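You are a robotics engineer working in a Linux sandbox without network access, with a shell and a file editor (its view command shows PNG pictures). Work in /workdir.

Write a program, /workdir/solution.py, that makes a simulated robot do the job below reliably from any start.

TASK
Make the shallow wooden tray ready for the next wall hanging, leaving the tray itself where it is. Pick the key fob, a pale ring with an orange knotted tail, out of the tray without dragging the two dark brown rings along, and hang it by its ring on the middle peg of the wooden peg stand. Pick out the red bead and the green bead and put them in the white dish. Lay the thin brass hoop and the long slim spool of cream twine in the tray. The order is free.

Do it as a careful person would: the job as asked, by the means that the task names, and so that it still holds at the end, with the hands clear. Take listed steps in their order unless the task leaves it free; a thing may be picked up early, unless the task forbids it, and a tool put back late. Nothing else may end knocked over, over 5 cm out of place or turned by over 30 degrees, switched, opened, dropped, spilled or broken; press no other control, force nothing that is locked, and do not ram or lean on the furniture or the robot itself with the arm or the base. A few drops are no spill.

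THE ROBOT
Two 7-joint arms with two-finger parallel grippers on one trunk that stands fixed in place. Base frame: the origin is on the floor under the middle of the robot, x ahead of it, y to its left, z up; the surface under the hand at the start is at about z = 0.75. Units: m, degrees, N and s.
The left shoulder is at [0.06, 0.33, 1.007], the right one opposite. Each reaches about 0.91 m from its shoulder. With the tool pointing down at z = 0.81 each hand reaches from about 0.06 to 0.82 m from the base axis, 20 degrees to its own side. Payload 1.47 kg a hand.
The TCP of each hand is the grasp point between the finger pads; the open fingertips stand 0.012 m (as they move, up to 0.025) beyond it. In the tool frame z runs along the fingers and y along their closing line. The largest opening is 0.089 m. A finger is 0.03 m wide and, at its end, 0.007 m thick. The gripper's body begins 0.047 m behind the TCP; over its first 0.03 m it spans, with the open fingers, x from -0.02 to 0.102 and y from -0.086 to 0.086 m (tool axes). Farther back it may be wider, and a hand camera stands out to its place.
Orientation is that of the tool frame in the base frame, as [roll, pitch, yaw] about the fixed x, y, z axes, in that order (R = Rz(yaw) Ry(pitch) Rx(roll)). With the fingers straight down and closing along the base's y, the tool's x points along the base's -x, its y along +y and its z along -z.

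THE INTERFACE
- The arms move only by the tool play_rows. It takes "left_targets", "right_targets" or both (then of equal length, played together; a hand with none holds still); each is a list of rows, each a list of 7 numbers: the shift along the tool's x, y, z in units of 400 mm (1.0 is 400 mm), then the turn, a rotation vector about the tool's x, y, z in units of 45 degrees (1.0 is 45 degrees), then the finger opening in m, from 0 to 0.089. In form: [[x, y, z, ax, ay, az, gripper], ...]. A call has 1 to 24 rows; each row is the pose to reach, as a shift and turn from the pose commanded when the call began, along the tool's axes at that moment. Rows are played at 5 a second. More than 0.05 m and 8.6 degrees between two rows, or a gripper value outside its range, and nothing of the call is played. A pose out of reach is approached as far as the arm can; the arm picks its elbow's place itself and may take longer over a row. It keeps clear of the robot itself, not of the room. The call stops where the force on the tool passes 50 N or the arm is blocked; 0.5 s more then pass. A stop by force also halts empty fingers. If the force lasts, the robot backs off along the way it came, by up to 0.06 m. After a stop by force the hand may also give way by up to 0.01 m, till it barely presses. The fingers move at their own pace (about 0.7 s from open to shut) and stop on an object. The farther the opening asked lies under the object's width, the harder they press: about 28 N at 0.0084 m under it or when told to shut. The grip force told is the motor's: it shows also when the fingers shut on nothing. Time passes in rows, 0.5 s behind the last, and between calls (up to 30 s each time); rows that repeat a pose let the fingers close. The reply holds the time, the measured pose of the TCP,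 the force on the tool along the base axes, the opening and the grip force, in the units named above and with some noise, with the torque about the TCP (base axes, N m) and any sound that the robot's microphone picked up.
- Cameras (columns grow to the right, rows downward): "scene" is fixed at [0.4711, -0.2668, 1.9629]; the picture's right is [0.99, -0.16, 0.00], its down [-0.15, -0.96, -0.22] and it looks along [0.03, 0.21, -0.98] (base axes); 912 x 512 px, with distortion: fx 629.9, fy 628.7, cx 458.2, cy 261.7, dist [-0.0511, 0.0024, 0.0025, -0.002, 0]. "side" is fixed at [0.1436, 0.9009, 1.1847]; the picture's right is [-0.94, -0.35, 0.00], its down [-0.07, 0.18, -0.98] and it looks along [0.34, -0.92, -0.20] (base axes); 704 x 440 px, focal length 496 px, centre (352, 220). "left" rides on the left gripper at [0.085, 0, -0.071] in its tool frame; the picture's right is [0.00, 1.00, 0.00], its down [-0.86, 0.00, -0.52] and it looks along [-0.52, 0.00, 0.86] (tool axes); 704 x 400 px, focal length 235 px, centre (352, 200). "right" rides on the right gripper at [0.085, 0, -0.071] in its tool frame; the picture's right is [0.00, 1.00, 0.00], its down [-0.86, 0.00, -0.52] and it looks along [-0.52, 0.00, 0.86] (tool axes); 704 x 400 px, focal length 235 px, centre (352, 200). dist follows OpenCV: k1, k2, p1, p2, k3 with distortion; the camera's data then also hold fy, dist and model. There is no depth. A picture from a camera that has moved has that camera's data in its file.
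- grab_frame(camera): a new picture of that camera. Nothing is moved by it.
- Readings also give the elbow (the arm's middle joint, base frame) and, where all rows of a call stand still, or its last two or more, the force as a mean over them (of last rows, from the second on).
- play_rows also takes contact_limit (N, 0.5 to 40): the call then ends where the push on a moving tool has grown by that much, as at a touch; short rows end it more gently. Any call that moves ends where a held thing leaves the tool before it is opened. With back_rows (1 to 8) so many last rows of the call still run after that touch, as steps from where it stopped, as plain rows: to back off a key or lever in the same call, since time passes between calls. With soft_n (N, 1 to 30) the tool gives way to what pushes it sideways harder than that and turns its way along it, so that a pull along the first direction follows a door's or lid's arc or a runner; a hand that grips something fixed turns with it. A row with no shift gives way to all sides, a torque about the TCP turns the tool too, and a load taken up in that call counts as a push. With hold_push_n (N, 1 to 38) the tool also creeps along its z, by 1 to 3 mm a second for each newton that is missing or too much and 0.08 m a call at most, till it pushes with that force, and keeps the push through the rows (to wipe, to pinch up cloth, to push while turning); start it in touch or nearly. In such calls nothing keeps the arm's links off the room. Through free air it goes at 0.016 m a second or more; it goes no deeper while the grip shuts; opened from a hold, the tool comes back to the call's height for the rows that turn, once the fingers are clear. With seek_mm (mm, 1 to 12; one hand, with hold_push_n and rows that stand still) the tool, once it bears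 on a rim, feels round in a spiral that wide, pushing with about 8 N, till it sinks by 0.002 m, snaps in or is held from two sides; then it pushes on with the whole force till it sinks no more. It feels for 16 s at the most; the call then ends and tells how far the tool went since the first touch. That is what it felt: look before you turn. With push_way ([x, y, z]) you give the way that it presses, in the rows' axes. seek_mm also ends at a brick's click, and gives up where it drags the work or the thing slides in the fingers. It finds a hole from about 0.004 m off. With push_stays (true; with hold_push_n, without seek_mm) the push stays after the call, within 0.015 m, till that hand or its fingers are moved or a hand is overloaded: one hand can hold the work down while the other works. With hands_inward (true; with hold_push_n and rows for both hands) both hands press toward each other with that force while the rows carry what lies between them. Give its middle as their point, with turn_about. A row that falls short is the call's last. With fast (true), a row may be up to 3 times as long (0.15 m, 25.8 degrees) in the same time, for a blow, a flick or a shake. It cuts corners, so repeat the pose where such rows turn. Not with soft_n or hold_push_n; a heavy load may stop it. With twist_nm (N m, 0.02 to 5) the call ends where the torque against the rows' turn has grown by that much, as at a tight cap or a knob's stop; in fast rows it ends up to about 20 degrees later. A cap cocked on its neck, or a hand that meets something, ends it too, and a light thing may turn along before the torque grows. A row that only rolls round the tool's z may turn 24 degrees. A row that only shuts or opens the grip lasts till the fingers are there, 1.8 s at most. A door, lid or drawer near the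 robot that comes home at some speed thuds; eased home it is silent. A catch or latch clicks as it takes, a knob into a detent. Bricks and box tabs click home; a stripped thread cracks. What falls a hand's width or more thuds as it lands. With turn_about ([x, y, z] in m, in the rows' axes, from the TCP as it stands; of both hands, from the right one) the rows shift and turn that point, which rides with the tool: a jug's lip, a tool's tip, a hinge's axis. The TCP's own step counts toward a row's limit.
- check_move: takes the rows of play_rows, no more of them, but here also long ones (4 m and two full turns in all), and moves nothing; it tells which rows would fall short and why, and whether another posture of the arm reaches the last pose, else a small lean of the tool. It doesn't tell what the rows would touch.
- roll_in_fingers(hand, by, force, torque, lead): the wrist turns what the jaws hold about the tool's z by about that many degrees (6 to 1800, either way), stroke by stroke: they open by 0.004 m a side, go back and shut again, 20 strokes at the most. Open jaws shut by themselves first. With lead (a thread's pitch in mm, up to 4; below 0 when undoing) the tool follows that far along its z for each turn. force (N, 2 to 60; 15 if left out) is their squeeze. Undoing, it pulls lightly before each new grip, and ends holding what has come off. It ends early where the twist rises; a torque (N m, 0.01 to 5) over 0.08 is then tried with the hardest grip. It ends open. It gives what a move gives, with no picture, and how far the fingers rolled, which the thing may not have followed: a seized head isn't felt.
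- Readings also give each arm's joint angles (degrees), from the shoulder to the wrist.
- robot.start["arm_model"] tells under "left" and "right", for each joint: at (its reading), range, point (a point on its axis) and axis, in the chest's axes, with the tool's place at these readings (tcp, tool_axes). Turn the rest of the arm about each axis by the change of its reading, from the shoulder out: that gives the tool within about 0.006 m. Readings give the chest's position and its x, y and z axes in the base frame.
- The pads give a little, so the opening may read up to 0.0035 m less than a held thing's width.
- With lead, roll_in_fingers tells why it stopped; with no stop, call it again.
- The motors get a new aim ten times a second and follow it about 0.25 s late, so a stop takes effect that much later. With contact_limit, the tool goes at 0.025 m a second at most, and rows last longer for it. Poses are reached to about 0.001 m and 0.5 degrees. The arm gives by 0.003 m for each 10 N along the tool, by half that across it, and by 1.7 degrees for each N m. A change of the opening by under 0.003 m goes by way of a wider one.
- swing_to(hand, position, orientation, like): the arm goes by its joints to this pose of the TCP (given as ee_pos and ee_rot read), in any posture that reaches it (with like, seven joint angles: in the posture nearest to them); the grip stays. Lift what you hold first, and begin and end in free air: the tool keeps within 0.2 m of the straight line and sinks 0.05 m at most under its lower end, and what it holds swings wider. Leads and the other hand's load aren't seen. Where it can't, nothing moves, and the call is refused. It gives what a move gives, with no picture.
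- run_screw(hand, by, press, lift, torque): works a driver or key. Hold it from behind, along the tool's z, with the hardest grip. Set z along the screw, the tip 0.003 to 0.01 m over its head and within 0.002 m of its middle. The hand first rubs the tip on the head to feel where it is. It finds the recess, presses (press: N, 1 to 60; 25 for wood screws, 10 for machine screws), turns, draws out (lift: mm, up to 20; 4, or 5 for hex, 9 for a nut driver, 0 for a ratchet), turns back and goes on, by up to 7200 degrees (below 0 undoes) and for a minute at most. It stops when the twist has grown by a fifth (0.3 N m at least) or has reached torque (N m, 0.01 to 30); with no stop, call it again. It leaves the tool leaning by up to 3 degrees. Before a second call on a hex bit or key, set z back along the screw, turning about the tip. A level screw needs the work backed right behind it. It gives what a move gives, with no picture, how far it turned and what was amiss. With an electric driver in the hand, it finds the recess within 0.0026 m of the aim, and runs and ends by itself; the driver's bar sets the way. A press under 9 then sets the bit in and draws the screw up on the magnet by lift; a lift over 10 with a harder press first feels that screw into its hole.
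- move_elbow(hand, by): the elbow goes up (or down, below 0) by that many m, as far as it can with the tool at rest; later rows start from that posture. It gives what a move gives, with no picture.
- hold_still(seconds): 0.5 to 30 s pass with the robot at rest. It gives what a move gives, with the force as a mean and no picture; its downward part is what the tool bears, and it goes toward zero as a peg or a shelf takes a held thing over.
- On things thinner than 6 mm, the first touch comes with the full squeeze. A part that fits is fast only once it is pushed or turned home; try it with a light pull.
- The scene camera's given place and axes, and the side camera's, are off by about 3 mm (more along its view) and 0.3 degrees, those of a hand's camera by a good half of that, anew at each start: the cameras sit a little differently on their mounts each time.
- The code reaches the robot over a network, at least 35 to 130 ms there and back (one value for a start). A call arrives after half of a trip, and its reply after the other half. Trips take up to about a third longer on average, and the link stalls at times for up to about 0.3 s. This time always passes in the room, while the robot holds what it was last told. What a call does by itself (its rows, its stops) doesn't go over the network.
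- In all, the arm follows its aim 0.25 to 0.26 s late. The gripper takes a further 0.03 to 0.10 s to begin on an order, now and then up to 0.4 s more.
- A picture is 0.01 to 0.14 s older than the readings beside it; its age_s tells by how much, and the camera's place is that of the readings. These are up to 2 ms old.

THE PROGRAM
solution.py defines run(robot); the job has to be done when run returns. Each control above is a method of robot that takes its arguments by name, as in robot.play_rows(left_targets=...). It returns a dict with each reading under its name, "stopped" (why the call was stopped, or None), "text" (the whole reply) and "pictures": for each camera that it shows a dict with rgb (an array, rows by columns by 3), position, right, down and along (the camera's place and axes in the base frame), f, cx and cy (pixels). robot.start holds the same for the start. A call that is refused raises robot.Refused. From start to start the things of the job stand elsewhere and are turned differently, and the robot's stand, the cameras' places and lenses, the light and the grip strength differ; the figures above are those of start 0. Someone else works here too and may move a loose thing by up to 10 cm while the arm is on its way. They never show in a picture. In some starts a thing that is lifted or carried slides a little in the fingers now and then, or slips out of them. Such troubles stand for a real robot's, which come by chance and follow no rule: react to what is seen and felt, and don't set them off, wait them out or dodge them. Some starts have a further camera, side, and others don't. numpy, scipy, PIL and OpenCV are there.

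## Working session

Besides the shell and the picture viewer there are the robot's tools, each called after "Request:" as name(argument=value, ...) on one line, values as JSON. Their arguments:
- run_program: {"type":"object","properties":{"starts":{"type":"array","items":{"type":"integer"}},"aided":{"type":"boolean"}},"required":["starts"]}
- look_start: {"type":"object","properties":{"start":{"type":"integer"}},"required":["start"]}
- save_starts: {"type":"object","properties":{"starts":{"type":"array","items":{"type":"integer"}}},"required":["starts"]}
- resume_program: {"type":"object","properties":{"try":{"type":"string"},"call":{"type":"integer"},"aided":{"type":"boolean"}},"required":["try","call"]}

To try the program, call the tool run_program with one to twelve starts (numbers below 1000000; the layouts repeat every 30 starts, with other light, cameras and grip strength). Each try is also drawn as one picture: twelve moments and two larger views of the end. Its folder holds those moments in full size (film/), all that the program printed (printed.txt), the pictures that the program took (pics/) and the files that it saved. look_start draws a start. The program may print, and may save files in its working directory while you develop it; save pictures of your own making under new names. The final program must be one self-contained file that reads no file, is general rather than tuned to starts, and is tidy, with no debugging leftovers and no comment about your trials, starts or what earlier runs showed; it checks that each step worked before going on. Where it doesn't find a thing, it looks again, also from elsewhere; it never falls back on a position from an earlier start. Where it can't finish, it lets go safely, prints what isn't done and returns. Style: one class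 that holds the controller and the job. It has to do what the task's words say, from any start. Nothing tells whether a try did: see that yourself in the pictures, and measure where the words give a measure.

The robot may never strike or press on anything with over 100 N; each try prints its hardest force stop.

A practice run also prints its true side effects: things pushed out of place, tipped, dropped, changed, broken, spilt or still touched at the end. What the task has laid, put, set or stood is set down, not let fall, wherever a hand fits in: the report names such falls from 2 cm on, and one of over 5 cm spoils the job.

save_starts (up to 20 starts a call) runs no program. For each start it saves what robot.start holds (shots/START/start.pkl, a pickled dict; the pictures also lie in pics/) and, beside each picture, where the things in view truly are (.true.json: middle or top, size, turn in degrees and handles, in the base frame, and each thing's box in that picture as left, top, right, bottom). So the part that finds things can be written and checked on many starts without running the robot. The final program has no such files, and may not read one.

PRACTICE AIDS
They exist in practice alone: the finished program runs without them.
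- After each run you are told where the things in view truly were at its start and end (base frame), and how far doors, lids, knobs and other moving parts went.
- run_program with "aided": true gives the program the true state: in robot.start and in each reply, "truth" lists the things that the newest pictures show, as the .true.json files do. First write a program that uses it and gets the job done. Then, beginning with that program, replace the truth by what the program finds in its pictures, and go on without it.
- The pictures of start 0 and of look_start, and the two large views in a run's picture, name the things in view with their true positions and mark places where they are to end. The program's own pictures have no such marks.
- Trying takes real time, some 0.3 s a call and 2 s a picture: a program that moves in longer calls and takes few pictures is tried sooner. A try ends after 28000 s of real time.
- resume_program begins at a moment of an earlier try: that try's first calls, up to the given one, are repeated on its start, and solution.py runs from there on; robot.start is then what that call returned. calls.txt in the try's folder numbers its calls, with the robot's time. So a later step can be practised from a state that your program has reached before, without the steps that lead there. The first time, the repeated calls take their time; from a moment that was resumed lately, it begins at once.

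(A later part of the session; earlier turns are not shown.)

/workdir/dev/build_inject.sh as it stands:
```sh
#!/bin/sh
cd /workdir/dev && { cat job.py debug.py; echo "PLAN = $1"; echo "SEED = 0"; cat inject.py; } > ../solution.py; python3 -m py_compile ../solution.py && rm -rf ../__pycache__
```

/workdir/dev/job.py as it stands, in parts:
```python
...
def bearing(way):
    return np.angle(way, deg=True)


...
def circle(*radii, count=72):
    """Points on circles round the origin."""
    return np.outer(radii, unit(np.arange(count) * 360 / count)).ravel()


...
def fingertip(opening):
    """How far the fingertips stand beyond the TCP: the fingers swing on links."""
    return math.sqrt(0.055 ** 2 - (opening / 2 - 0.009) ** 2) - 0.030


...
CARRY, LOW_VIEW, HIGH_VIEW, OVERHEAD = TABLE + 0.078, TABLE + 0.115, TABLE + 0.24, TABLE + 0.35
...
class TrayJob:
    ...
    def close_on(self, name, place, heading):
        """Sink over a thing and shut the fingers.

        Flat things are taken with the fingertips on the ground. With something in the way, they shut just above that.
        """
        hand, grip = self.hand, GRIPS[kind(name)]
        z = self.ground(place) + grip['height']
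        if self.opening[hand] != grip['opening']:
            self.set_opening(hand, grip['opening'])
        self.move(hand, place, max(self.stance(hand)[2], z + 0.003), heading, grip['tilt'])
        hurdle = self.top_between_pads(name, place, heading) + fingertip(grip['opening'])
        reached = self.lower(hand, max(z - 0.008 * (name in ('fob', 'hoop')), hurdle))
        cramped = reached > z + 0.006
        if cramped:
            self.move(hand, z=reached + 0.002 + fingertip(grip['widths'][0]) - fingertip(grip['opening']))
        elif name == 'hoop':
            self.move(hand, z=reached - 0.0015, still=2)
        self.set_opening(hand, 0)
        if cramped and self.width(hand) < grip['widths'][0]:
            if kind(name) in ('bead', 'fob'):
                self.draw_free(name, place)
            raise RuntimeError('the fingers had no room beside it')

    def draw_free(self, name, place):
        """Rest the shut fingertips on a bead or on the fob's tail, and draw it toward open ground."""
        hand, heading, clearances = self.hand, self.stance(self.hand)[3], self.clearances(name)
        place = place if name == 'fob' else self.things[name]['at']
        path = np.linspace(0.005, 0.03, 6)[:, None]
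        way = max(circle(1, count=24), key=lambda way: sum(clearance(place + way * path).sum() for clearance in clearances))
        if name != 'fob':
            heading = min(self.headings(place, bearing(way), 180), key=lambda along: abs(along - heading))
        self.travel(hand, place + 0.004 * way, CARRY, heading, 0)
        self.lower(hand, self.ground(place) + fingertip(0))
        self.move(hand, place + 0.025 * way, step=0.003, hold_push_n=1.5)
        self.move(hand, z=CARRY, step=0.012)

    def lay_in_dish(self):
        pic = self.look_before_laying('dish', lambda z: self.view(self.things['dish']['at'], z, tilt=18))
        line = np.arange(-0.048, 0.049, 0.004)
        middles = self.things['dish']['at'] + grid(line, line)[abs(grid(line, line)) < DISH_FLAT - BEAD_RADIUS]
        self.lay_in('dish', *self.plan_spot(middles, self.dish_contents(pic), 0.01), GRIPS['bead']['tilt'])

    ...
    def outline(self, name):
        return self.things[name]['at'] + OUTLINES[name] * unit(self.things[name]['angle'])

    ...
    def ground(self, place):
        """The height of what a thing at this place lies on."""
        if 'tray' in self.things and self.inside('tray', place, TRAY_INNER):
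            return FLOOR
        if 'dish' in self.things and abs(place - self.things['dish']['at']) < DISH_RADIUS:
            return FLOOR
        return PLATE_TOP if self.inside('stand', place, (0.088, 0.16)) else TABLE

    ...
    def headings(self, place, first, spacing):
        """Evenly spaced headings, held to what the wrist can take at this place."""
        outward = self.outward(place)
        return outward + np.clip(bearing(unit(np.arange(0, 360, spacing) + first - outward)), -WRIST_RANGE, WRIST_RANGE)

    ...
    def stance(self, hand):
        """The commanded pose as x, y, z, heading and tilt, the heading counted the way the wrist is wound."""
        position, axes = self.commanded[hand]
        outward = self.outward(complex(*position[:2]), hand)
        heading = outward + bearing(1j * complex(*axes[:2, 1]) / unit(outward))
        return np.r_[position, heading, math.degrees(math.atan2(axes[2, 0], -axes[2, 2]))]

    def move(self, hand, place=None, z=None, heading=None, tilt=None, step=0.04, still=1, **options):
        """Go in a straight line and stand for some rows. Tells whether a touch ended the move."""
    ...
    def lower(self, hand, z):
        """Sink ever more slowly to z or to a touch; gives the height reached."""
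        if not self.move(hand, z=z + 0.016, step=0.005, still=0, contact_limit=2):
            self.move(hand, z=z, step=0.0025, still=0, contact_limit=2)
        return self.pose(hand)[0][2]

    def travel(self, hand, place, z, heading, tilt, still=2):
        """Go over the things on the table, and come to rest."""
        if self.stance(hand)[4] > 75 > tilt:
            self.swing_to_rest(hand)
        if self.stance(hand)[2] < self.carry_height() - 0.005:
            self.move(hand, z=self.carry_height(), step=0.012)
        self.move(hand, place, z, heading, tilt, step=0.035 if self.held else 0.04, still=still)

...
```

```bash
cd /workdir/dev; n=$(grep -n "== fob" ../runs/026_start1/log.txt | head -1 | cut -d: -f1); sed -n "$n,$((n+50))p" ../runs/026_start1/log.txt | cut -c1-220
```

```text
== fob
  t=246.4 r n=9 [0.259, -0.063, 0.865, 53.1, 25.05] e=[-0.5, 0.6, 0.3] w=0.0885 F=[-0.6, -0.3, 0.1] j=[-96, 37, 136, 170, -60, 23, 41]   
  pic 21 right
    find fob in 21 half 0.12: e=(0.4,-0.3) a=82/81 s=0.79 | e=(-5.2,-104.8) a=-83/81 s=0.49 1.2s
    find tray in 21 half 0.1: e=(0.5,-1.3) a=93/-87 s=0.64 | e=(-14.6,-79.4) a=89/-87 s=0.38 1.5s
    rings ['e=(0.7,-7.6) a=-0/-87 s=1.01', 'e=(1.2,-4.4) a=1/-87 s=1.00']
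  t=251.6 r n=8 [0.301, -0.046, 0.828, 81.481, -0.1] e=[-0.0, 0.9, -0.7] w=0.0343 F=[0.4, 1.1, -0.2] j=[-51, 21, 100, 146, -32, 42, -8]   
  pic 22 right
    find fob in 22 half 0.02: e=(-0.2,-0.6) a=82/81 s=0.81 0.5s
  t=253.4 r n=2 [0.3, -0.046, 0.827, 81.798, -0.05] e=[-0.6, 0.5, -0.3] w=0.0343 F=[0.3, -0.1, 0.4] j=[-52, 21, 100, 146, -32, 42, -8]   
  t=255.4 r n=8 [0.301, -0.046, 0.8, 81.9, 0.2] e=[0.9, 0.0, 12.9] w=0.0343 F=[0.0, -0.5, 1.4] j=[-41, 18, 88, 148, -32, 36, -9] {'contact_limit': 2} stopped in row 7 (right hand): the force on the tool changed by as muc
  t=256.4 r n=2 [0.3, -0.047, 0.802, 81.899, 0.2] e=[-1.3, -0.8, -0.2] w=0.0343 F=[0.5, -1.1, -0.4] j=[-43, 18, 90, 148, -32, 36, -9]   
  t=258.0 r n=5 [0.3, -0.047, 0.802, 81.9, 0.0] e=[-0.2, -0.8, -0.3] w=0.0 F=[0.2, 0.4, 0.2] j=[-42, 18, 89, 147, -31, 37, -9]   
  t=259.6 r n=4 [0.3, -0.047, 0.828, 81.9, -0.0] e=[0.2, -0.3, 0.1] w=0.0 F=[0.2, -0.4, 0.4] j=[-53, 21, 101, 146, -32, 42, -8]   
  t=260.8 r n=3 [0.304, -0.046, 0.828, 81.9, -0.0] e=[0.2, -0.5, 0.1] w=0.0 F=[0.9, -0.5, 0.0] j=[-52, 21, 99, 146, -31, 42, -9]   
  t=262.8 r n=7 [0.305, -0.045, 0.796, 81.9, -0.0] e=[1.3, 0.6, 1.2] w=0.0 F=[0.2, 0.3, -0.6] j=[-37, 18, 83, 147, -32, 36, -10] {'contact_limit': 2}  
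  t=264.3 r n=7 [0.304, -0.046, 0.79, 81.9, 0.0] e=[-0.4, -0.5, 10.3] w=0.0 F=[0.5, 0.3, -0.6] j=[-34, 18, 80, 147, -32, 34, -9] {'contact_limit': 2} stopped in row 4 (right hand): the force on the tool changed by as muc
  t=266.5 r n=8 [0.324, -0.04, 0.788, 81.9, 0.0] e=[-0.1, -0.3, -2.4] w=0.0 F=[-0.6, 0.7, -0.1] j=[-28, 20, 72, 143, -35, 36, -9] {'hold_push_n': 1.5}  
  t=268.3 r n=5 [0.325, -0.04, 0.827, 81.9, 0.1] e=[0.7, 0.7, -1.3] w=0.0 F=[0.3, 0.0, -0.7] j=[-44, 18, 91, 143, -28, 41, -13]   
fob: the fingers had no room beside it.
  t=270.1 r n=5 [0.325, -0.04, 0.827, 81.9, 0.1] e=[0.5, 0.3, -0.7] w=0.012 F=[0.3, -0.7, -0.1] j=[-44, 18, 91, 143, -28, 41, -13]   
  t=271.1 r n=2 [0.325, -0.04, 0.828, 81.9, 0.1] e=[-0.4, 0.4, -0.5] w=0.012 F=[-0.2, 0.3, 0.1] j=[-45, 18, 92, 142, -28, 41, -13]   
  t=273.4 r n=8 [0.259, -0.064, 0.865, 53.261, 24.9] e=[0.3, -1.7, -0.1] w=0.0887 F=[-0.8, 0.9, 0.8] j=[-98, 36, 138, 170, -56, 22, 37]   
  pic 23 right
    find fob in 23 half 0.12: e=(0.2,-0.7) a=82/81 s=0.80 | e=(-4.4,-102.9) a=-81/81 s=0.49 1.7s
    find tray in 23 half 0.1: e=(-0.6,-0.6) a=93/-87 s=0.63 | e=(-8.8,-82.1) a=85/-87 s=0.39 1.1s
    rings ['e=(0.7,-7.6) a=-0/-87 s=1.01', 'e=(1.3,-5.4) a=0/-87 s=1.00']
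  t=278.7 r n=8 [0.301, -0.045, 0.828, 81.675, 0.05] e=[-1.8, 1.6, -0.5] w=0.0338 F=[0.2, -0.5, -0.1] j=[-55, 17, 103, 147, -26, 40, -12]   
  pic 24 right
    find fob in 24 half 0.02: e=(-0.2,-0.8) a=82/81 s=0.81 0.3s
  t=280.3 r n=2 [0.301, -0.045, 0.828, 81.631, 0.05] e=[0.3, 1.0, -0.0] w=0.0338 F=[-0.4, 0.1, 0.7] j=[-55, 17, 103, 147, -26, 40, -12]   
  t=282.6 r n=9 [0.302, -0.046, 0.8, 81.7, -0.2] e=[0.3, -0.2, 13.0] w=0.0338 F=[-0.7, -0.4, 1.2] j=[-39, 11, 86, 148, -21, 34, -17] {'contact_limit': 2} stopped in row 8 (right hand): the force on the tool changed by as
  t=283.6 r n=2 [0.302, -0.046, 0.803, 81.65, -0.2] e=[-0.1, -0.1, -0.3] w=0.0338 F=[0.6, -0.6, -0.6] j=[-41, 11, 88, 148, -21, 34, -17]   
  t=285.6 r n=5 [0.302, -0.046, 0.802, 81.625, -0.2] e=[-0.0, -0.1, -0.1] w=0.0 F=[-0.3, 0.4, -0.7] j=[-41, 11, 88, 148, -21, 34, -17]   
  t=287.1 r n=4 [0.302, -0.046, 0.828, 81.613, -0.1] e=[0.1, -1.0, 0.4] w=0.0 F=[0.9, -1.0, -0.9] j=[-56, 16, 104, 147, -25, 40, -13]   
  t=288.3 r n=3 [0.305, -0.044, 0.828, 81.613, -0.05] e=[-1.0, 0.6, -0.8] w=0.0 F=[-0.4, 0.1, 0.2] j=[-54, 15, 102, 146, -24, 40, -14]   
  t=290.4 r n=7 [0.305, -0.045, 0.795, 81.606, -0.075] e=[0.3, -0.2, 0.3] w=0.0 F=[-0.4, -0.6, -0.7] j=[-32, 10, 80, 148, -19, 32, -18] {'contact_limit': 2}  
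  t=291.9 r n=7 [0.305, -0.045, 0.79, 81.6, -0.1] e=[0.1, -0.4, 10.3] w=0.0 F=[-1.0, -0.4, 0.0] j=[-28, 12, 75, 148, -22, 31, -16] {'contact_limit': 2} stopped in row 4 (right hand): the force on the tool changed by as m
  t=294.3 r n=9 [0.326, -0.039, 0.788, 81.6, -0.1] e=[0.4, 0.1, -3.0] w=0.0 F=[-0.4, 0.5, -0.2] j=[-21, 16, 66, 144, -27, 33, -14] {'hold_push_n': 1.5}  
  t=295.9 r n=5 [0.325, -0.039, 0.828, 81.6, -0.05] e=[-0.8, 0.5, -0.9] w=0.0 F=[-0.4, -0.1, 0.3] j=[-46, 8, 94, 143, -14, 38, -24]   
fob: the fingers had no room beside it.
  t=297.8 r n=5 [0.325, -0.039, 0.827, 81.6, -0.075] e=[-0.2, 0.2, -0.5] w=0.0117 F=[-0.5, 0.3, 0.5] j=[-46, 8, 93, 143, -14, 38, -24]   
  t=298.8 r n=2 [0.325, -0.039, 0.828, 81.6, -0.088] e=[-0.1, 0.1, -0.9] w=0.0117 F=[0.0, -0.1, 0.3] j=[-46, 8, 93, 143, -14, 38, -24]   
  t=301.0 r n=8 [0.26, -0.063, 0.865, 53.163, 25.05] e=[0.7, -0.8, 0.7] w=0.0887 F=[0.3, 0.2, -0.3] j=[-105, 34, 145, 171, -49, 18, 32]   
  pic 25 right
    find fob in 25 half 0.12: e=(0.4,-0.8) a=82/81 s=0.80 | e=(-5.9,-106.0) a=-85/81 s=0.50 1.2s
    find tray in 25 half 0.1: e=(-0.3,-0.6) a=93/-87 s=0.64 | e=(-14.5,-79.7) a=88/-87 s=0.39 1.3s
    rings ['e=(0.7,-7.6) a=-0/-87 s=1.01', 'e=(1.9,-4.8) a=1/-87 s=1.00']
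  t=306.4 r n=8 [0.303, -0.045, 0.828, 81.572, -0.0] e=[0.3, -0.6, 0.3] w=0.034 F=[-0.4, 0.8, 0.8] j=[-61, 12, 109, 147, -18, 38, -18]   
  pic 26 right
    find fob in 26 half 0.02: e=(0.3,-1.1) a=82/81 s=0.81 0.4s
```

```bash
cd /workdir/dev; python3 - <<'E'
s=open('job.py').read()
a=s.index("    def draw_free(self"); b=s.index("    def lay_in_dish")
s=s[:a]+'''    def draw_free(self, name):
        """Set the shut fingertips on a bead or into the fob's ring, and draw it toward open ground."""
        hand, place, clearances = self.hand, self.things[name]['at'], self.clearances(name)
        way = max(circle(1, count=24), key=lambda way: sum(clearance(self.outline(name) + shift * way)
                                                           for clearance in clearances for shift in (0.008, 0.016, 0.025)))
        heading = min(self.headings(place, bearing(way), 180), key=lambda along: abs(along - self.stance(hand)[3]))
        self.travel(hand, place, CARRY, heading, 0)
        self.lower(hand, self.ground(place) + fingertip(0) + 0.002)
        self.move(hand, place + 0.025 * way, step=0.003, **({} if name == 'fob' else dict(hold_push_n=1.5)))
        self.move(hand, z=CARRY, step=0.012)

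'''+s[b:]
s=s.replace("self.draw_free(name, place)","self.draw_free(name)")
open('job.py','w').write(s)
E
cat job.py debug.py cramp.py > ../solution.py; python3 -m py_compile ../solution.py; rm -rf ../__pycache__
```

```text
(no output)
```

Request:
run_program(starts=[1,2,5,8], aided=true)

```text
start 1: the program ran to its end; ended at 436 s after 207 calls; force stops 0; side effects: none; picture: runs/027_start1/film.png
truly, at the start (base frame, m): knotted key fob middle [0.328, -0.038, 0.761], turned 4.0 degrees; middle peg top [0.725, -0.13, 1.138], turned -90.0 degrees; wooden bead middle [0.401, -0.003, 0.767], turned -86.0 degrees; bead dish middle [0.56, -0.03, 0.767], turned 90.0 degrees; wooden bead middle [0.405, -0.068, 0.767], turned -86.0 degrees; brass hoop middle [0.418, -0.328, 0.752], turned -94.0 degrees; ring tray top [0.36, 0.004, 0.755], turned -86.0 degrees; twine spool middle [0.714, 0.32, 0.77], turned -124.0 degrees; ring tray middle [0.36, 0.004, 0.763], turned -86.0 degrees; small wooden ring middle [0.315, 0.081, 0.761], turned -86.0 degrees; large wooden ring middle [0.39, 0.081, 0.761], turned -86.0 degrees
truly, at the end (base frame, m): knotted key fob middle [0.737, -0.13, 1.078], turned -90.0 degrees; middle peg top [0.725, -0.13, 1.138], turned -90.0 degrees; wooden bead middle [0.548, -0.051, 0.766], turned -64.0 degrees; bead dish middle [0.56, -0.03, 0.767], turned 90.0 degrees; wooden bead middle [0.591, -0.023, 0.766], turned -112.0 degrees; brass hoop middle [0.351, -0.05, 0.758], turned -93.0 degrees; ring tray top [0.357, -0.003, 0.755], turned -88.0 degrees; twine spool middle [0.351, -0.042, 0.778], turned -137.0 degrees; ring tray middle [0.357, -0.003, 0.763], turned -88.0 degrees; small wooden ring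 middle [0.314, 0.075, 0.761], turned -88.0 degrees; large wooden ring middle [0.389, 0.074, 0.761], turned -87.0 degrees; working cord middle [0.403, 0.438, 0.752]; working cord middle [0.412, 0.429, 0.752]; working cord middle [0.42, 0.421, 0.752]; working cord middle [0.427, 0.413, 0.752]; working cord middle [0.436, 0.414, 0.752]
truly, parts that move: phone side button slides from 0 (shut) to 1 (open) mm: -0 at the start, -0 to -0 on the way, -0 at the end
CRAMPED
green bead: the fingers had no room beside it.
green bead: the fingers had no room beside it.
fob: the fingers had no room beside it.
All is in its place.

start 2: the program ran to its end; ended at 413 s after 195 calls; force stops 0; side effects: none; picture: runs/027_start2/film.png
truly, at the start (base frame, m): knotted key fob middle [0.323, 0.063, 0.761], turned 0.0 degrees; middle peg top [0.725, -0.13, 1.138], turned -90.0 degrees; wooden bead middle [0.398, 0.093, 0.767], turned -90.0 degrees; bead dish middle [0.56, -0.03, 0.767], turned 90.0 degrees; wooden bead middle [0.398, 0.028, 0.767], turned -90.0 degrees; brass hoop middle [0.329, -0.338, 0.752], turned -113.0 degrees; ring tray top [0.358, 0.103, 0.755], turned -90.0 degrees; twine spool middle [0.714, 0.32, 0.77], turned -124.0 degrees; ring tray middle [0.358, 0.103, 0.763], turned -90.0 degrees; small wooden ring middle [0.318, 0.183, 0.761], turned -90.0 degrees; large wooden ring middle [0.393, 0.178, 0.761], turned -90.0 degrees
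truly, at the end (base frame, m): knotted key fob middle [0.737, -0.13, 1.078], turned -90.0 degrees; middle peg top [0.725, -0.13, 1.138], turned -90.0 degrees; wooden bead middle [0.547, -0.052, 0.766], turned -58.0 degrees; bead dish middle [0.56, -0.03, 0.767], turned 90.0 degrees; wooden bead middle [0.587, -0.031, 0.766], turned 155.0 degrees; brass hoop middle [0.345, 0.049, 0.758], turned -113.0 degrees; ring tray top [0.353, 0.097, 0.755], turned -92.0 degrees; twine spool middle [0.345, 0.062, 0.778], turned -142.0 degrees; ring tray middle [0.353, 0.097, 0.763], turned -92.0 degrees; small wooden ring middle [0.317, 0.179, 0.761], turned -93.0 degrees; large wooden ring middle [0.391, 0.171, 0.761], turned -92.0 degrees; working cord middle [0.403, 0.438, 0.752]; working cord middle [0.412, 0.429, 0.752]; working cord middle [0.42, 0.421, 0.752]; working cord middle [0.427, 0.413, 0.752]; working cord middle [0.436, 0.414, 0.752]
truly, parts that move: phone side button slides from 0 (shut) to 1 (open) mm: -0 at the start, -0 to -0 on the way, -0 at the end
CRAMPED
green bead: the fingers had no room beside it.
green bead: the fingers had no room beside it.
fob: the fingers had no room beside it.
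All is in its place.

start 5: the program ran to its end; ended at 407 s after 195 calls; force stops 0; side effects: none; picture: runs/027_start5/film.png
truly, at the start (base frame, m): knotted key fob middle [0.288, -0.076, 0.761], turned -1.0 degrees; middle peg top [0.725, -0.18, 1.138], turned -90.0 degrees; wooden bead middle [0.363, -0.047, 0.767], turned -91.0 degrees; bead dish middle [0.56, -0.08, 0.767], turned 90.0 degrees; wooden bead middle [0.362, -0.112, 0.767], turned -91.0 degrees; brass hoop middle [0.349, -0.265, 0.752], turned -11.0 degrees; ring tray top [0.323, -0.037, 0.755], turned -91.0 degrees; twine spool middle [0.714, 0.27, 0.77], turned -124.0 degrees; ring tray middle [0.323, -0.037, 0.763], turned -91.0 degrees; small wooden ring middle [0.284, 0.044, 0.761], turned -91.0 degrees; large wooden ring middle [0.359, 0.038, 0.761], turned -91.0 degrees
truly, at the end (base frame, m): knotted key fob middle [0.734, -0.18, 1.079], turned -91.0 degrees; middle peg top [0.725, -0.18, 1.138], turned -90.0 degrees; wooden bead middle [0.548, -0.1, 0.766], turned -68.0 degrees; bead dish middle [0.56, -0.08, 0.767], turned 90.0 degrees; wooden bead middle [0.601, -0.075, 0.766], turned -73.0 degrees; brass hoop middle [0.31, -0.09, 0.758], turned -15.0 degrees; ring tray top [0.319, -0.044, 0.755], turned -94.0 degrees; twine spool middle [0.3, -0.086, 0.778], turned -150.0 degrees; ring tray middle [0.319, -0.044, 0.763], turned -94.0 degrees; small wooden ring middle [0.285, 0.039, 0.761], turned -94.0 degrees; large wooden ring middle [0.36, 0.028, 0.761], turned -94.0 degrees; working cord middle [0.403, 0.388, 0.752]; working cord middle [0.412, 0.379, 0.752]; half-knotted macrame middle [0.432, 0.533, 0.762], turned 90.0 degrees;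 working cord middle [0.42, 0.371, 0.752]; working cord middle [0.427, 0.363, 0.752]
truly, parts that move: phone side button slides from 0 (shut) to 1 (open) mm: -0 at the start, -0 to -0 on the way, -0 at the end
CRAMPED
green bead: the fingers had no room beside it.
green bead: the fingers had no room beside it.
fob: the fingers had no room beside it.
All is in its place.

start 8: the program ran to its end; ended at 522 s after 241 calls; force stops 0; side effects: none; picture: runs/027_start8/film.png
truly, at the start (base frame, m): knotted key fob middle [0.405, 0.06, 0.761], turned 180.0 degrees; middle peg top [0.725, -0.18, 1.138], turned -90.0 degrees; wooden bead middle [0.33, 0.03, 0.767], turned 90.0 degrees; bead dish middle [0.56, -0.08, 0.767], turned 90.0 degrees; wooden bead middle [0.33, 0.095, 0.767], turned 90.0 degrees; brass hoop middle [0.324, -0.418, 0.752], turned -80.0 degrees; ring tray top [0.37, 0.02, 0.755], turned 90.0 degrees; twine spool middle [0.714, 0.27, 0.77], turned -124.0 degrees; ring tray middle [0.37, 0.02, 0.763], turned 90.0 degrees; small wooden ring middle [0.41, -0.06, 0.761], turned 90.0 degrees; large wooden ring middle [0.335, -0.055, 0.761], turned 90.0 degrees
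truly, at the end (base frame, m): knotted key fob middle [0.734, -0.18, 1.079], turned -90.0 degrees; middle peg top [0.725, -0.18, 1.138], turned -90.0 degrees; wooden bead middle [0.534, -0.111, 0.766], turned 146.0 degrees; bead dish middle [0.56, -0.08, 0.767], turned 90.0 degrees; wooden bead middle [0.59, -0.068, 0.766], turned 13.0 degrees; brass hoop middle [0.382, 0.071, 0.758], turned -76.0 degrees; ring tray top [0.377, 0.023, 0.755], turned 87.0 degrees; twine spool middle [0.388, 0.054, 0.777], turned -155.0 degrees; ring tray middle [0.377, 0.023, 0.763], turned 87.0 degrees; small wooden ring middle [0.413, -0.059, 0.761], turned 87.0 degrees; large wooden ring middle [0.338, -0.05, 0.761], turned 87.0 degrees; working cord middle [0.403, 0.388, 0.752]; working cord middle [0.412, 0.379, 0.752]; working cord middle [0.42, 0.371, 0.752]; half-knotted macrame middle [0.432, 0.533, 0.762], turned 90.0 degrees; working cord middle [0.427, 0.363, 0.752]
truly, parts that move: phone side button slides from 0 (shut) to 1 (open) mm: -0 at the start, -0 to -0 on the way, -0 at the end
CRAMPED
green bead: the fingers had no room beside it.
green bead: the fingers had no room beside it.
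fob: the fingers had no room beside it.
fob: the fingers had no room beside it.
fob: the fingers had no room beside it.
All is in its place.
```

```bash
cd /workdir/runs; for s in 1 2 5 8; do echo "-- $s"; grep -n "TRUTH.*ring tray\|CRAMPED\|no room\|TRUTH.*fob" 027_start$s/log.txt | cut -c1-150 | head -14; done
```

```text
-- 1
45:   TRUTH pic 6 knotted key fob [0.328, -0.038, 0.761] -> [0.333, -0.044, 0.761] yaw 4.0 tilt 1
46:   TRUTH pic 6 ring tray [0.36, 0.004, 0.763] -> [0.365, -0.001, 0.763] yaw -86.0 tilt 0
82:CRAMPED
85:   TRUTH pic 9 knotted key fob [0.334, -0.044, 0.761] -> [0.3, -0.039, 0.761] yaw -9.0 tilt 0
86:   TRUTH pic 9 ring tray [0.366, -0.001, 0.763] -> [0.357, -0.003, 0.763] yaw -88.0 tilt 0
136:green bead: the fingers had no room beside it.
159:green bead: the fingers had no room beside it.
207:fob: the fingers had no room beside it.
211:   TRUTH pic 23 knotted key fob [0.301, -0.04, 0.761] -> [0.315, -0.037, 0.761] yaw -22.0 tilt 1
239:   TRUTH pic 27 knotted key fob [0.644, -0.128, 1.097] -> [0.737, -0.13, 1.078] yaw -90.0 tilt 90
-- 2
45:   TRUTH pic 6 knotted key fob [0.323, 0.063, 0.761] -> [0.325, 0.058, 0.761] yaw 0.0 tilt 1
46:   TRUTH pic 6 ring tray [0.358, 0.103, 0.763] -> [0.36, 0.098, 0.763] yaw -90.0 tilt 0
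70:CRAMPED
73:   TRUTH pic 8 knotted key fob [0.327, 0.058, 0.761] -> [0.294, 0.065, 0.761] yaw -14.0 tilt 1
74:   TRUTH pic 8 ring tray [0.362, 0.097, 0.763] -> [0.354, 0.097, 0.763] yaw -92.0 tilt 0
124:green bead: the fingers had no room beside it.
146:green bead: the fingers had no room beside it.
194:fob: the fingers had no room beside it.
198:   TRUTH pic 22 knotted key fob [0.294, 0.065, 0.761] -> [0.309, 0.071, 0.761] yaw -26.0 tilt 1
226:   TRUTH pic 26 knotted key fob [0.628, -0.128, 1.095] -> [0.737, -0.13, 1.078] yaw -90.0 tilt 88
-- 5
45:   TRUTH pic 6 knotted key fob [0.288, -0.076, 0.761] -> [0.289, -0.081, 0.761] yaw -1.0 tilt 1
46:   TRUTH pic 6 ring tray [0.323, -0.037, 0.763] -> [0.325, -0.042, 0.763] yaw -91.0 tilt 0
69:CRAMPED
72:   TRUTH pic 8 knotted key fob [0.291, -0.081, 0.761] -> [0.258, -0.074, 0.761] yaw -14.0 tilt 1
73:   TRUTH pic 8 ring tray [0.327, -0.042, 0.763] -> [0.318, -0.043, 0.763] yaw -93.0 tilt 0
121:green bead: the fingers had no room beside it.
143:green bead: the fingers had no room beside it.
191:fob: the fingers had no room beside it.
195:   TRUTH pic 22 knotted key fob [0.258, -0.074, 0.761] -> [0.273, -0.069, 0.761] yaw -27.0 tilt 1
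224:   TRUTH pic 26 knotted key fob [0.643, -0.177, 1.096] -> [0.734, -0.18, 1.079] yaw -91.0 tilt 90
-- 8
45:   TRUTH pic 6 knotted key fob [0.405, 0.06, 0.761] -> [0.401, 0.065, 0.761] yaw -180.0 tilt 1
46:   TRUTH pic 6 ring tray [0.37, 0.02, 0.763] -> [0.366, 0.025, 0.763] yaw 90.0 tilt 0
69:   TRUTH pic 8 knotted key fob [0.4, 0.066, 0.761] -> [0.397, 0.066, 0.761] yaw -179.0 tilt 1
70:   TRUTH pic 8 ring tray [0.365, 0.026, 0.763] -> [0.362, 0.025, 0.763] yaw 91.0 tilt 0
81:CRAMPED
84:   TRUTH pic 9 knotted key fob [0.397, 0.066, 0.761] -> [0.429, 0.058, 0.761] yaw 168.0 tilt 1
85:   TRUTH pic 9 ring tray [0.362, 0.025, 0.763] -> [0.371, 0.026, 0.763] yaw 89.0 tilt 0
133:green bead: the fingers had no room beside it.
155:green bead: the fingers had no room beside it.
204:fob: the fingers had no room beside it.
208:   TRUTH pic 23 knotted key fob [0.429, 0.058, 0.761] -> [0.417, 0.053, 0.761] yaw 157.0 tilt 1
226:fob: the fingers had no room beside it.
230:   TRUTH pic 25 knotted key fob [0.417, 0.053, 0.761] -> [0.404, 0.052, 0.761] yaw 144.0 tilt 0
248:fob: the fingers had no room beside it.
```

```bash
cd /workdir/dev; cp job.py job_v6.py; ./build_inject.sh "{'red bead':1,'green bead':1,'fob':1,'hoop':1,'spool':1}"; tail -3 ../solution.py
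```

```text
def run(robot):
    for f in glob.glob('v[0-9][0-9][0-9].pkl') + glob.glob('log.txt'): os.remove(f)
    Inject(robot).run()
```

Request:
run_program(starts=[17,13,4,9,11,22], aided=true)

```text
start 17: the program ran to its end; ended at 382 s after 195 calls; force stops 0; side effects: none; picture: runs/028_start17/film.png
truly, at the start (base frame, m): knotted key fob middle [0.455, 0.06, 0.761], turned -180.0 degrees; middle peg top [0.775, -0.18, 1.138], turned -90.0 degrees; wooden bead middle [0.38, 0.03, 0.767], turned 90.0 degrees; bead dish middle [0.61, -0.08, 0.767], turned 90.0 degrees; wooden bead middle [0.38, 0.095, 0.767], turned 90.0 degrees; brass hoop middle [0.431, -0.297, 0.752], turned 76.0 degrees; ring tray top [0.42, 0.02, 0.755], turned 90.0 degrees; twine spool middle [0.764, 0.27, 0.77], turned -124.0 degrees; ring tray middle [0.42, 0.02, 0.763], turned 90.0 degrees; small wooden ring middle [0.46, -0.06, 0.761], turned 90.0 degrees; large wooden ring middle [0.385, -0.055, 0.761], turned 90.0 degrees
truly, at the end (base frame, m): knotted key fob middle [0.786, -0.179, 1.078], turned -91.0 degrees; middle peg top [0.775, -0.18, 1.138], turned -90.0 degrees; wooden bead middle [0.595, -0.105, 0.767], turned 40.0 degrees; bead dish middle [0.61, -0.08, 0.767], turned 90.0 degrees; wooden bead middle [0.638, -0.07, 0.766], turned 23.0 degrees; brass hoop middle [0.424, 0.072, 0.758], turned 74.0 degrees; ring tray top [0.421, 0.02, 0.755], turned 90.0 degrees; twine spool middle [0.438, 0.052, 0.777], turned 35.0 degrees; ring tray middle [0.421, 0.02, 0.763], turned 90.0 degrees; small wooden ring middle [0.46, -0.061, 0.761], turned 91.0 degrees; large wooden ring middle [0.384, -0.057, 0.761], turned 91.0 degrees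; working cord middle [0.453, 0.388, 0.752]; working cord middle [0.462, 0.379, 0.752]; working cord middle [0.349, 0.484, 0.738]; working cord middle [0.47, 0.371, 0.752]; working cord middle [0.343, 0.514, 0.741]
truly, parts that move: phone side button slides from 0 (shut) to 1 (open) mm: -0 at the start, -0 to -0 on the way, -0 at the end
INJECT drop red bead at [0.498, -0.07, 0.83, 20.333, 12.9]
red bead: the fingers do not hold it.
INJECT drop green bead at [0.503, -0.059, 0.827, 18.747, 13.6]
green bead: the fingers do not hold it.
INJECT drop fob at [0.581, -0.228, 1.029, 0.754, 69.101]
fob: the fingers do not hold it.
INJECT drop hoop at [0.448, 0.012, 0.82, 18.3, -0.2]
hoop: the fingers do not hold it.
INJECT drop spool at [0.437, 0.052, 0.827, -59.5, 14.8]
spool: the fingers do not hold it.
All is in its place.

start 13: the program ran to its end; ended at 485 s after 241 calls; force stops 0; side effects: none; picture: runs/028_start13/film.png
truly, at the start (base frame, m): knotted key fob middle [0.316, 0.083, 0.761], turned -164.0 degrees; middle peg top [0.675, -0.18, 1.138], turned -90.0 degrees; wooden bead middle [0.252, 0.034, 0.767], turned 106.0 degrees; bead dish middle [0.51, -0.08, 0.767], turned 90.0 degrees; wooden bead middle [0.234, 0.096, 0.767], turned 106.0 degrees; brass hoop middle [0.428, -0.392, 0.752], turned 112.0 degrees; ring tray top [0.293, 0.035, 0.755], turned 106.0 degrees; twine spool middle [0.664, 0.27, 0.77], turned -124.0 degrees; ring tray middle [0.293, 0.035, 0.763], turned 106.0 degrees; small wooden ring middle [0.354, -0.031, 0.761], turned 106.0 degrees; large wooden ring middle [0.28, -0.047, 0.761], turned 106.0 degrees
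truly, at the end (base frame, m): knotted key fob middle [0.686, -0.179, 1.078], turned 90.0 degrees; middle peg top [0.675, -0.18, 1.138], turned -90.0 degrees; wooden bead middle [0.537, -0.071, 0.767], turned 155.0 degrees; bead dish middle [0.51, -0.08, 0.767], turned 90.0 degrees; wooden bead middle [0.501, -0.097, 0.766], turned -29.0 degrees; brass hoop middle [0.271, 0.075, 0.758], turned 117.0 degrees; ring tray top [0.293, 0.035, 0.755], turned 106.0 degrees; twine spool middle [0.283, 0.074, 0.778], turned 68.0 degrees; ring tray middle [0.293, 0.035, 0.763], turned 106.0 degrees; small wooden ring middle [0.329, -0.013, 0.761], turned 105.0 degrees; large wooden ring middle [0.277, -0.047, 0.761], turned 108.0 degrees; half-knotted macrame middle [0.382, 0.533, 0.762], turned 90.0 degrees; working cord middle [0.353, 0.388, 0.752]; working cord middle [0.362, 0.379, 0.752]; working cord middle [0.37, 0.371, 0.752]; working cord middle [0.386, 0.364, 0.752]
truly, parts that move: phone side button slides from 0 (shut) to 1 (open) mm: -0 at the start, -0 to -0 on the way, -0 at the end
INJECT drop red bead at [0.424, -0.096, 0.828, 27.919, 15.6]
red bead: the fingers do not hold it.
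red bead: the fingers had no room beside it.
red bead: the fingers had no room beside it.
INJECT drop green bead at [0.34, -0.006, 0.828, 94.03, 8.7]
green bead: the fingers do not hold it.
INJECT drop fob at [0.575, -0.177, 1.089, -0.2, 90.0]
fob: the fingers do not hold it.
INJECT drop hoop at [0.284, -0.043, 0.817, -8.4, 0.0]
hoop: the fingers do not hold it.
hoop: the fingers had no room beside it.
INJECT drop spool at [0.34, 0.101, 0.828, -24.926, 15.0]
spool: the fingers do not hold it.
All is in its place.

start 4: the program ran to its end; ended at 484 s after 238 calls; force stops 0; side effects: wooden bead was let fall 4 cm into its place; wooden bead was let fall 3 cm into its place; picture: runs/028_start4/film.png
truly, at the start (base frame, m): knotted key fob middle [0.355, 0.11, 0.761], turned 180.0 degrees; middle peg top [0.675, -0.13, 1.138], turned -90.0 degrees; wooden bead middle [0.28, 0.08, 0.767], turned 90.0 degrees; bead dish middle [0.51, -0.03, 0.767], turned 90.0 degrees; wooden bead middle [0.28, 0.145, 0.767], turned 90.0 degrees; brass hoop middle [0.389, -0.274, 0.752], turned 122.0 degrees; ring tray top [0.32, 0.07, 0.755], turned 90.0 degrees; twine spool middle [0.664, 0.32, 0.77], turned -124.0 degrees; ring tray middle [0.32, 0.07, 0.763], turned 90.0 degrees; small wooden ring middle [0.36, -0.01, 0.761], turned 90.0 degrees; large wooden ring middle [0.285, -0.005, 0.761], turned 90.0 degrees
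truly, at the end (base frame, m): knotted key fob middle [0.684, -0.129, 1.079], turned -91.0 degrees; middle peg top [0.675, -0.13, 1.138], turned -90.0 degrees; wooden bead middle [0.493, -0.042, 0.766], turned -159.0 degrees; bead dish middle [0.51, -0.03, 0.767], turned 90.0 degrees; wooden bead middle [0.428, 0.008, 0.762], turned 106.0 degrees; brass hoop middle [0.336, 0.115, 0.758], turned 119.0 degrees; ring tray top [0.321, 0.07, 0.755], turned 90.0 degrees; twine spool middle [0.325, 0.115, 0.778], turned 50.0 degrees; ring tray middle [0.321, 0.07, 0.763], turned 90.0 degrees; small wooden ring middle [0.361, -0.01, 0.761], turned 90.0 degrees; large wooden ring middle [0.286, -0.004, 0.761], turned 90.0 degrees; working cord middle [0.362, 0.429, 0.752]; working cord middle [0.37, 0.421, 0.752]; working cord middle [0.353, 0.438, 0.752]; working cord middle [0.386, 0.414, 0.752]; working cord middle [0.377, 0.413, 0.752]
truly, parts that move: phone side button slides from 0 (shut) to 1 (open) mm: -0 at the start, -0 to -0 on the way, -0 at the end
INJECT drop red bead at [0.455, -0.069, 0.828, 33.369, 17.8]
red bead: the fingers do not hold it.
INJECT drop green bead at [0.455, -0.069, 0.828, 33.3, 18.0]
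green bead: the fingers do not hold it.
green bead: no longer where it was seen.
green bead: no longer where it was seen.
green bead: no longer where it was seen.
green bead: no longer where it was seen.
green bead: the fingers had no room beside it.
green bead: no longer where it was seen.
green bead: no longer where it was seen.
INJECT drop fob at [0.392, 0.003, 0.827, -55.2, 0.0]
fob: the fingers do not hold it.
INJECT drop hoop at [0.381, -0.135, 0.819, 21.8, -0.1]
hoop: the fingers do not hold it.
hoop: the fingers do not hold it.
INJECT drop spool at [0.38, 0.15, 0.827, -41.548, 15.1]
spool: the fingers do not hold it.
Not in its place: green bead.

start 9: the program ran to its end; ended at 446 s after 227 calls; force stops 0; side effects: wooden bead was let fall 4 cm into its place; picture: runs/028_start9/film.png
truly, at the start (base frame, m): knotted key fob middle [0.445, 0.052, 0.761], turned -179.0 degrees; middle peg top [0.775, -0.23, 1.138], turned -90.0 degrees; wooden bead middle [0.371, 0.02, 0.767], turned 91.0 degrees; bead dish middle [0.61, -0.13, 0.767], turned 90.0 degrees; wooden bead middle [0.369, 0.085, 0.767], turned 91.0 degrees; brass hoop middle [0.36, -0.245, 0.752], turned 179.0 degrees; ring tray top [0.411, 0.011, 0.755], turned 91.0 degrees; twine spool middle [0.764, 0.22, 0.77], turned -124.0 degrees; ring tray middle [0.411, 0.011, 0.763], turned 91.0 degrees; small wooden ring middle [0.453, -0.068, 0.761], turned 91.0 degrees; large wooden ring middle [0.378, -0.065, 0.761], turned 91.0 degrees
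truly, at the end (base frame, m): knotted key fob middle [0.781, -0.229, 1.079], turned -87.0 degrees; middle peg top [0.775, -0.23, 1.138], turned -90.0 degrees; wooden bead middle [0.599, -0.181, 0.767], turned 159.0 degrees; bead dish middle [0.61, -0.13, 0.767], turned 90.0 degrees; wooden bead middle [0.654, -0.118, 0.766], turned 99.0 degrees; brass hoop middle [0.398, 0.054, 0.758], turned -172.0 degrees; ring tray top [0.41, 0.01, 0.755], turned 91.0 degrees; twine spool middle [0.417, 0.037, 0.777], turned 52.0 degrees; ring tray middle [0.41, 0.01, 0.763], turned 91.0 degrees; small wooden ring middle [0.451, -0.069, 0.761], turned 93.0 degrees; large wooden ring middle [0.367, -0.075, 0.761], turned 80.0 degrees; half-knotted macrame middle [0.482, 0.483, 0.762], turned 90.0 degrees; working cord middle [0.343, 0.464, 0.741]; working cord middle [0.35, 0.434, 0.738]; working cord middle [0.453, 0.338, 0.752]; working cord middle [0.341, 0.444, 0.733]
truly, parts that move: phone side button slides from 0 (shut) to 1 (open) mm: -0 at the start, -0 to -0 on the way, -0 at the end
INJECT drop red bead at [0.548, -0.153, 0.828, 19.67, 17.7]
red bead: the fingers do not hold it.
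INJECT drop green bead at [0.526, -0.13, 0.83, 17.989, 16.1]
green bead: the fingers do not hold it.
INJECT drop fob at [0.504, -0.103, 0.828, -45.1, -0.1]
fob: the fingers do not hold it.
fob: the fingers had no room beside it.
INJECT drop hoop at [0.403, -0.071, 0.816, -0.2, -0.1]
hoop: the fingers do not hold it.
hoop: the fingers had no room beside it.
INJECT drop spool at [0.472, 0.067, 0.827, -42.074, 15.2]
spool: the fingers do not hold it.
All is in its place.

start 11: the program ran to its end; ended at 394 s after 203 calls; force stops 0; side effects: wooden bead was let fall 5 cm into its place; picture: runs/028_start11/film.png
truly, at the start (base frame, m): knotted key fob middle [0.405, 0.01, 0.761], turned -180.0 degrees; middle peg top [0.725, -0.23, 1.138], turned -90.0 degrees; wooden bead middle [0.33, -0.02, 0.767], turned 90.0 degrees; bead dish middle [0.56, -0.13, 0.767], turned 90.0 degrees; wooden bead middle [0.33, 0.045, 0.767], turned 90.0 degrees; brass hoop middle [0.335, -0.252, 0.752], turned 148.0 degrees; ring tray top [0.37, -0.03, 0.755], turned 90.0 degrees; twine spool middle [0.714, 0.22, 0.77], turned -124.0 degrees; ring tray middle [0.37, -0.03, 0.763], turned 90.0 degrees; small wooden ring middle [0.41, -0.11, 0.761], turned 90.0 degrees; large wooden ring middle [0.335, -0.105, 0.761], turned 90.0 degrees
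truly, at the end (base frame, m): knotted key fob middle [0.726, -0.228, 1.079], turned -91.0 degrees; middle peg top [0.725, -0.23, 1.138], turned -90.0 degrees; wooden bead middle [0.558, -0.153, 0.767], turned -23.0 degrees; bead dish middle [0.56, -0.13, 0.767], turned 90.0 degrees; wooden bead middle [0.59, -0.121, 0.767], turned 142.0 degrees; brass hoop middle [0.378, 0.031, 0.758], turned 174.0 degrees; ring tray top [0.371, -0.021, 0.755], turned 92.0 degrees; twine spool middle [0.377, 0.009, 0.777], turned -172.0 degrees; ring tray middle [0.371, -0.021, 0.763], turned 92.0 degrees; small wooden ring middle [0.413, -0.1, 0.761], turned 91.0 degrees; large wooden ring middle [0.337, -0.096, 0.761], turned 92.0 degrees; half-knotted macrame middle [0.432, 0.483, 0.762], turned 90.0 degrees; working cord middle [0.403, 0.338, 0.752]; working cord middle [0.412, 0.329, 0.752]; working cord middle [0.42, 0.321, 0.752]; working cord middle [0.299, 0.434, 0.738]
truly, parts that move: phone side button slides from 0 (shut) to 1 (open) mm: -0 at the start, -0 to -0 on the way, -0 at the end
INJECT drop red bead at [0.531, -0.156, 0.828, 32.8, 4.8]
red bead: the fingers do not hold it.
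INJECT drop green bead at [0.414, -0.057, 0.828, 11.5, 8.8]
green bead: the fingers do not hold it.
INJECT drop fob at [0.46, -0.154, 0.826, -37.6, 0.1]
fob: the fingers do not hold it.
fob: the fingers had no room beside it.
INJECT drop hoop at [0.377, -0.031, 0.817, -1.5, -0.1]
hoop: the fingers do not hold it.
INJECT drop spool at [0.47, 0.064, 0.828, -61.9, 15.1]
spool: the fingers do not hold it.
All is in its place.

start 22: the program ran to its end; ended at 438 s after 233 calls; force stops 0; side effects: wooden bead was let fall 5 cm into its place; picture: runs/028_start22/film.png
truly, at the start (base frame, m): knotted key fob middle [0.425, 0.029, 0.761], turned -179.0 degrees; middle peg top [0.775, -0.18, 1.138], turned -90.0 degrees; wooden bead middle [0.35, -0.001, 0.767], turned 91.0 degrees; bead dish middle [0.61, -0.08, 0.767], turned 90.0 degrees; wooden bead middle [0.349, 0.064, 0.767], turned 91.0 degrees; brass hoop middle [0.377, -0.309, 0.752], turned -44.0 degrees; ring tray top [0.39, -0.011, 0.755], turned 91.0 degrees; twine spool middle [0.764, 0.27, 0.77], turned -124.0 degrees; ring tray middle [0.39, -0.011, 0.763], turned 91.0 degrees; small wooden ring middle [0.431, -0.09, 0.761], turned 91.0 degrees; large wooden ring middle [0.356, -0.086, 0.761], turned 91.0 degrees
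truly, at the end (base frame, m): knotted key fob middle [0.784, -0.18, 1.079], turned -90.0 degrees; middle peg top [0.775, -0.18, 1.138], turned -90.0 degrees; wooden bead middle [0.602, -0.105, 0.767], turned 151.0 degrees; bead dish middle [0.61, -0.08, 0.767], turned 90.0 degrees; wooden bead middle [0.64, -0.067, 0.766], turned 69.0 degrees; brass hoop middle [0.395, 0.018, 0.758], turned -75.0 degrees; ring tray top [0.392, -0.011, 0.755], turned 90.0 degrees; twine spool middle [0.379, 0.034, 0.778], turned -128.0 degrees; ring tray middle [0.392, -0.011, 0.763], turned 90.0 degrees; small wooden ring middle [0.428, -0.099, 0.761], turned 90.0 degrees; large wooden ring middle [0.36, -0.088, 0.761], turned 94.0 degrees; working cord middle [0.453, 0.388, 0.752]; working cord middle [0.462, 0.379, 0.752]; working cord middle [0.349, 0.484, 0.738]; working cord middle [0.47, 0.371, 0.752]; half-knotted macrame middle [0.482, 0.533, 0.762], turned 90.0 degrees
truly, parts that move: phone side button slides from 0 (shut) to 1 (open) mm: -0 at the start, -0 to -0 on the way, -0 at the end
INJECT drop red bead at [0.59, -0.104, 0.829, 39.3, 0.1]
red bead: the fingers do not hold it.
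INJECT drop green bead at [0.404, 0.015, 0.828, 112.9, 4.3]
green bead: the fingers do not hold it.
INJECT drop fob at [0.577, -0.23, 1.028, -0.167, 69.201]
fob: the fingers do not hold it.
hoop: the fingers do not hold it.
hoop: the fingers do not hold it.
INJECT drop hoop at [0.383, -0.055, 0.817, -10.9, -0.2]
hoop: the fingers do not hold it.
hoop: the fingers do not hold it.
INJECT drop spool at [0.387, 0.03, 0.829, -45.0, 15.1]
spool: the fingers do not hold it.
All is in its place.
```

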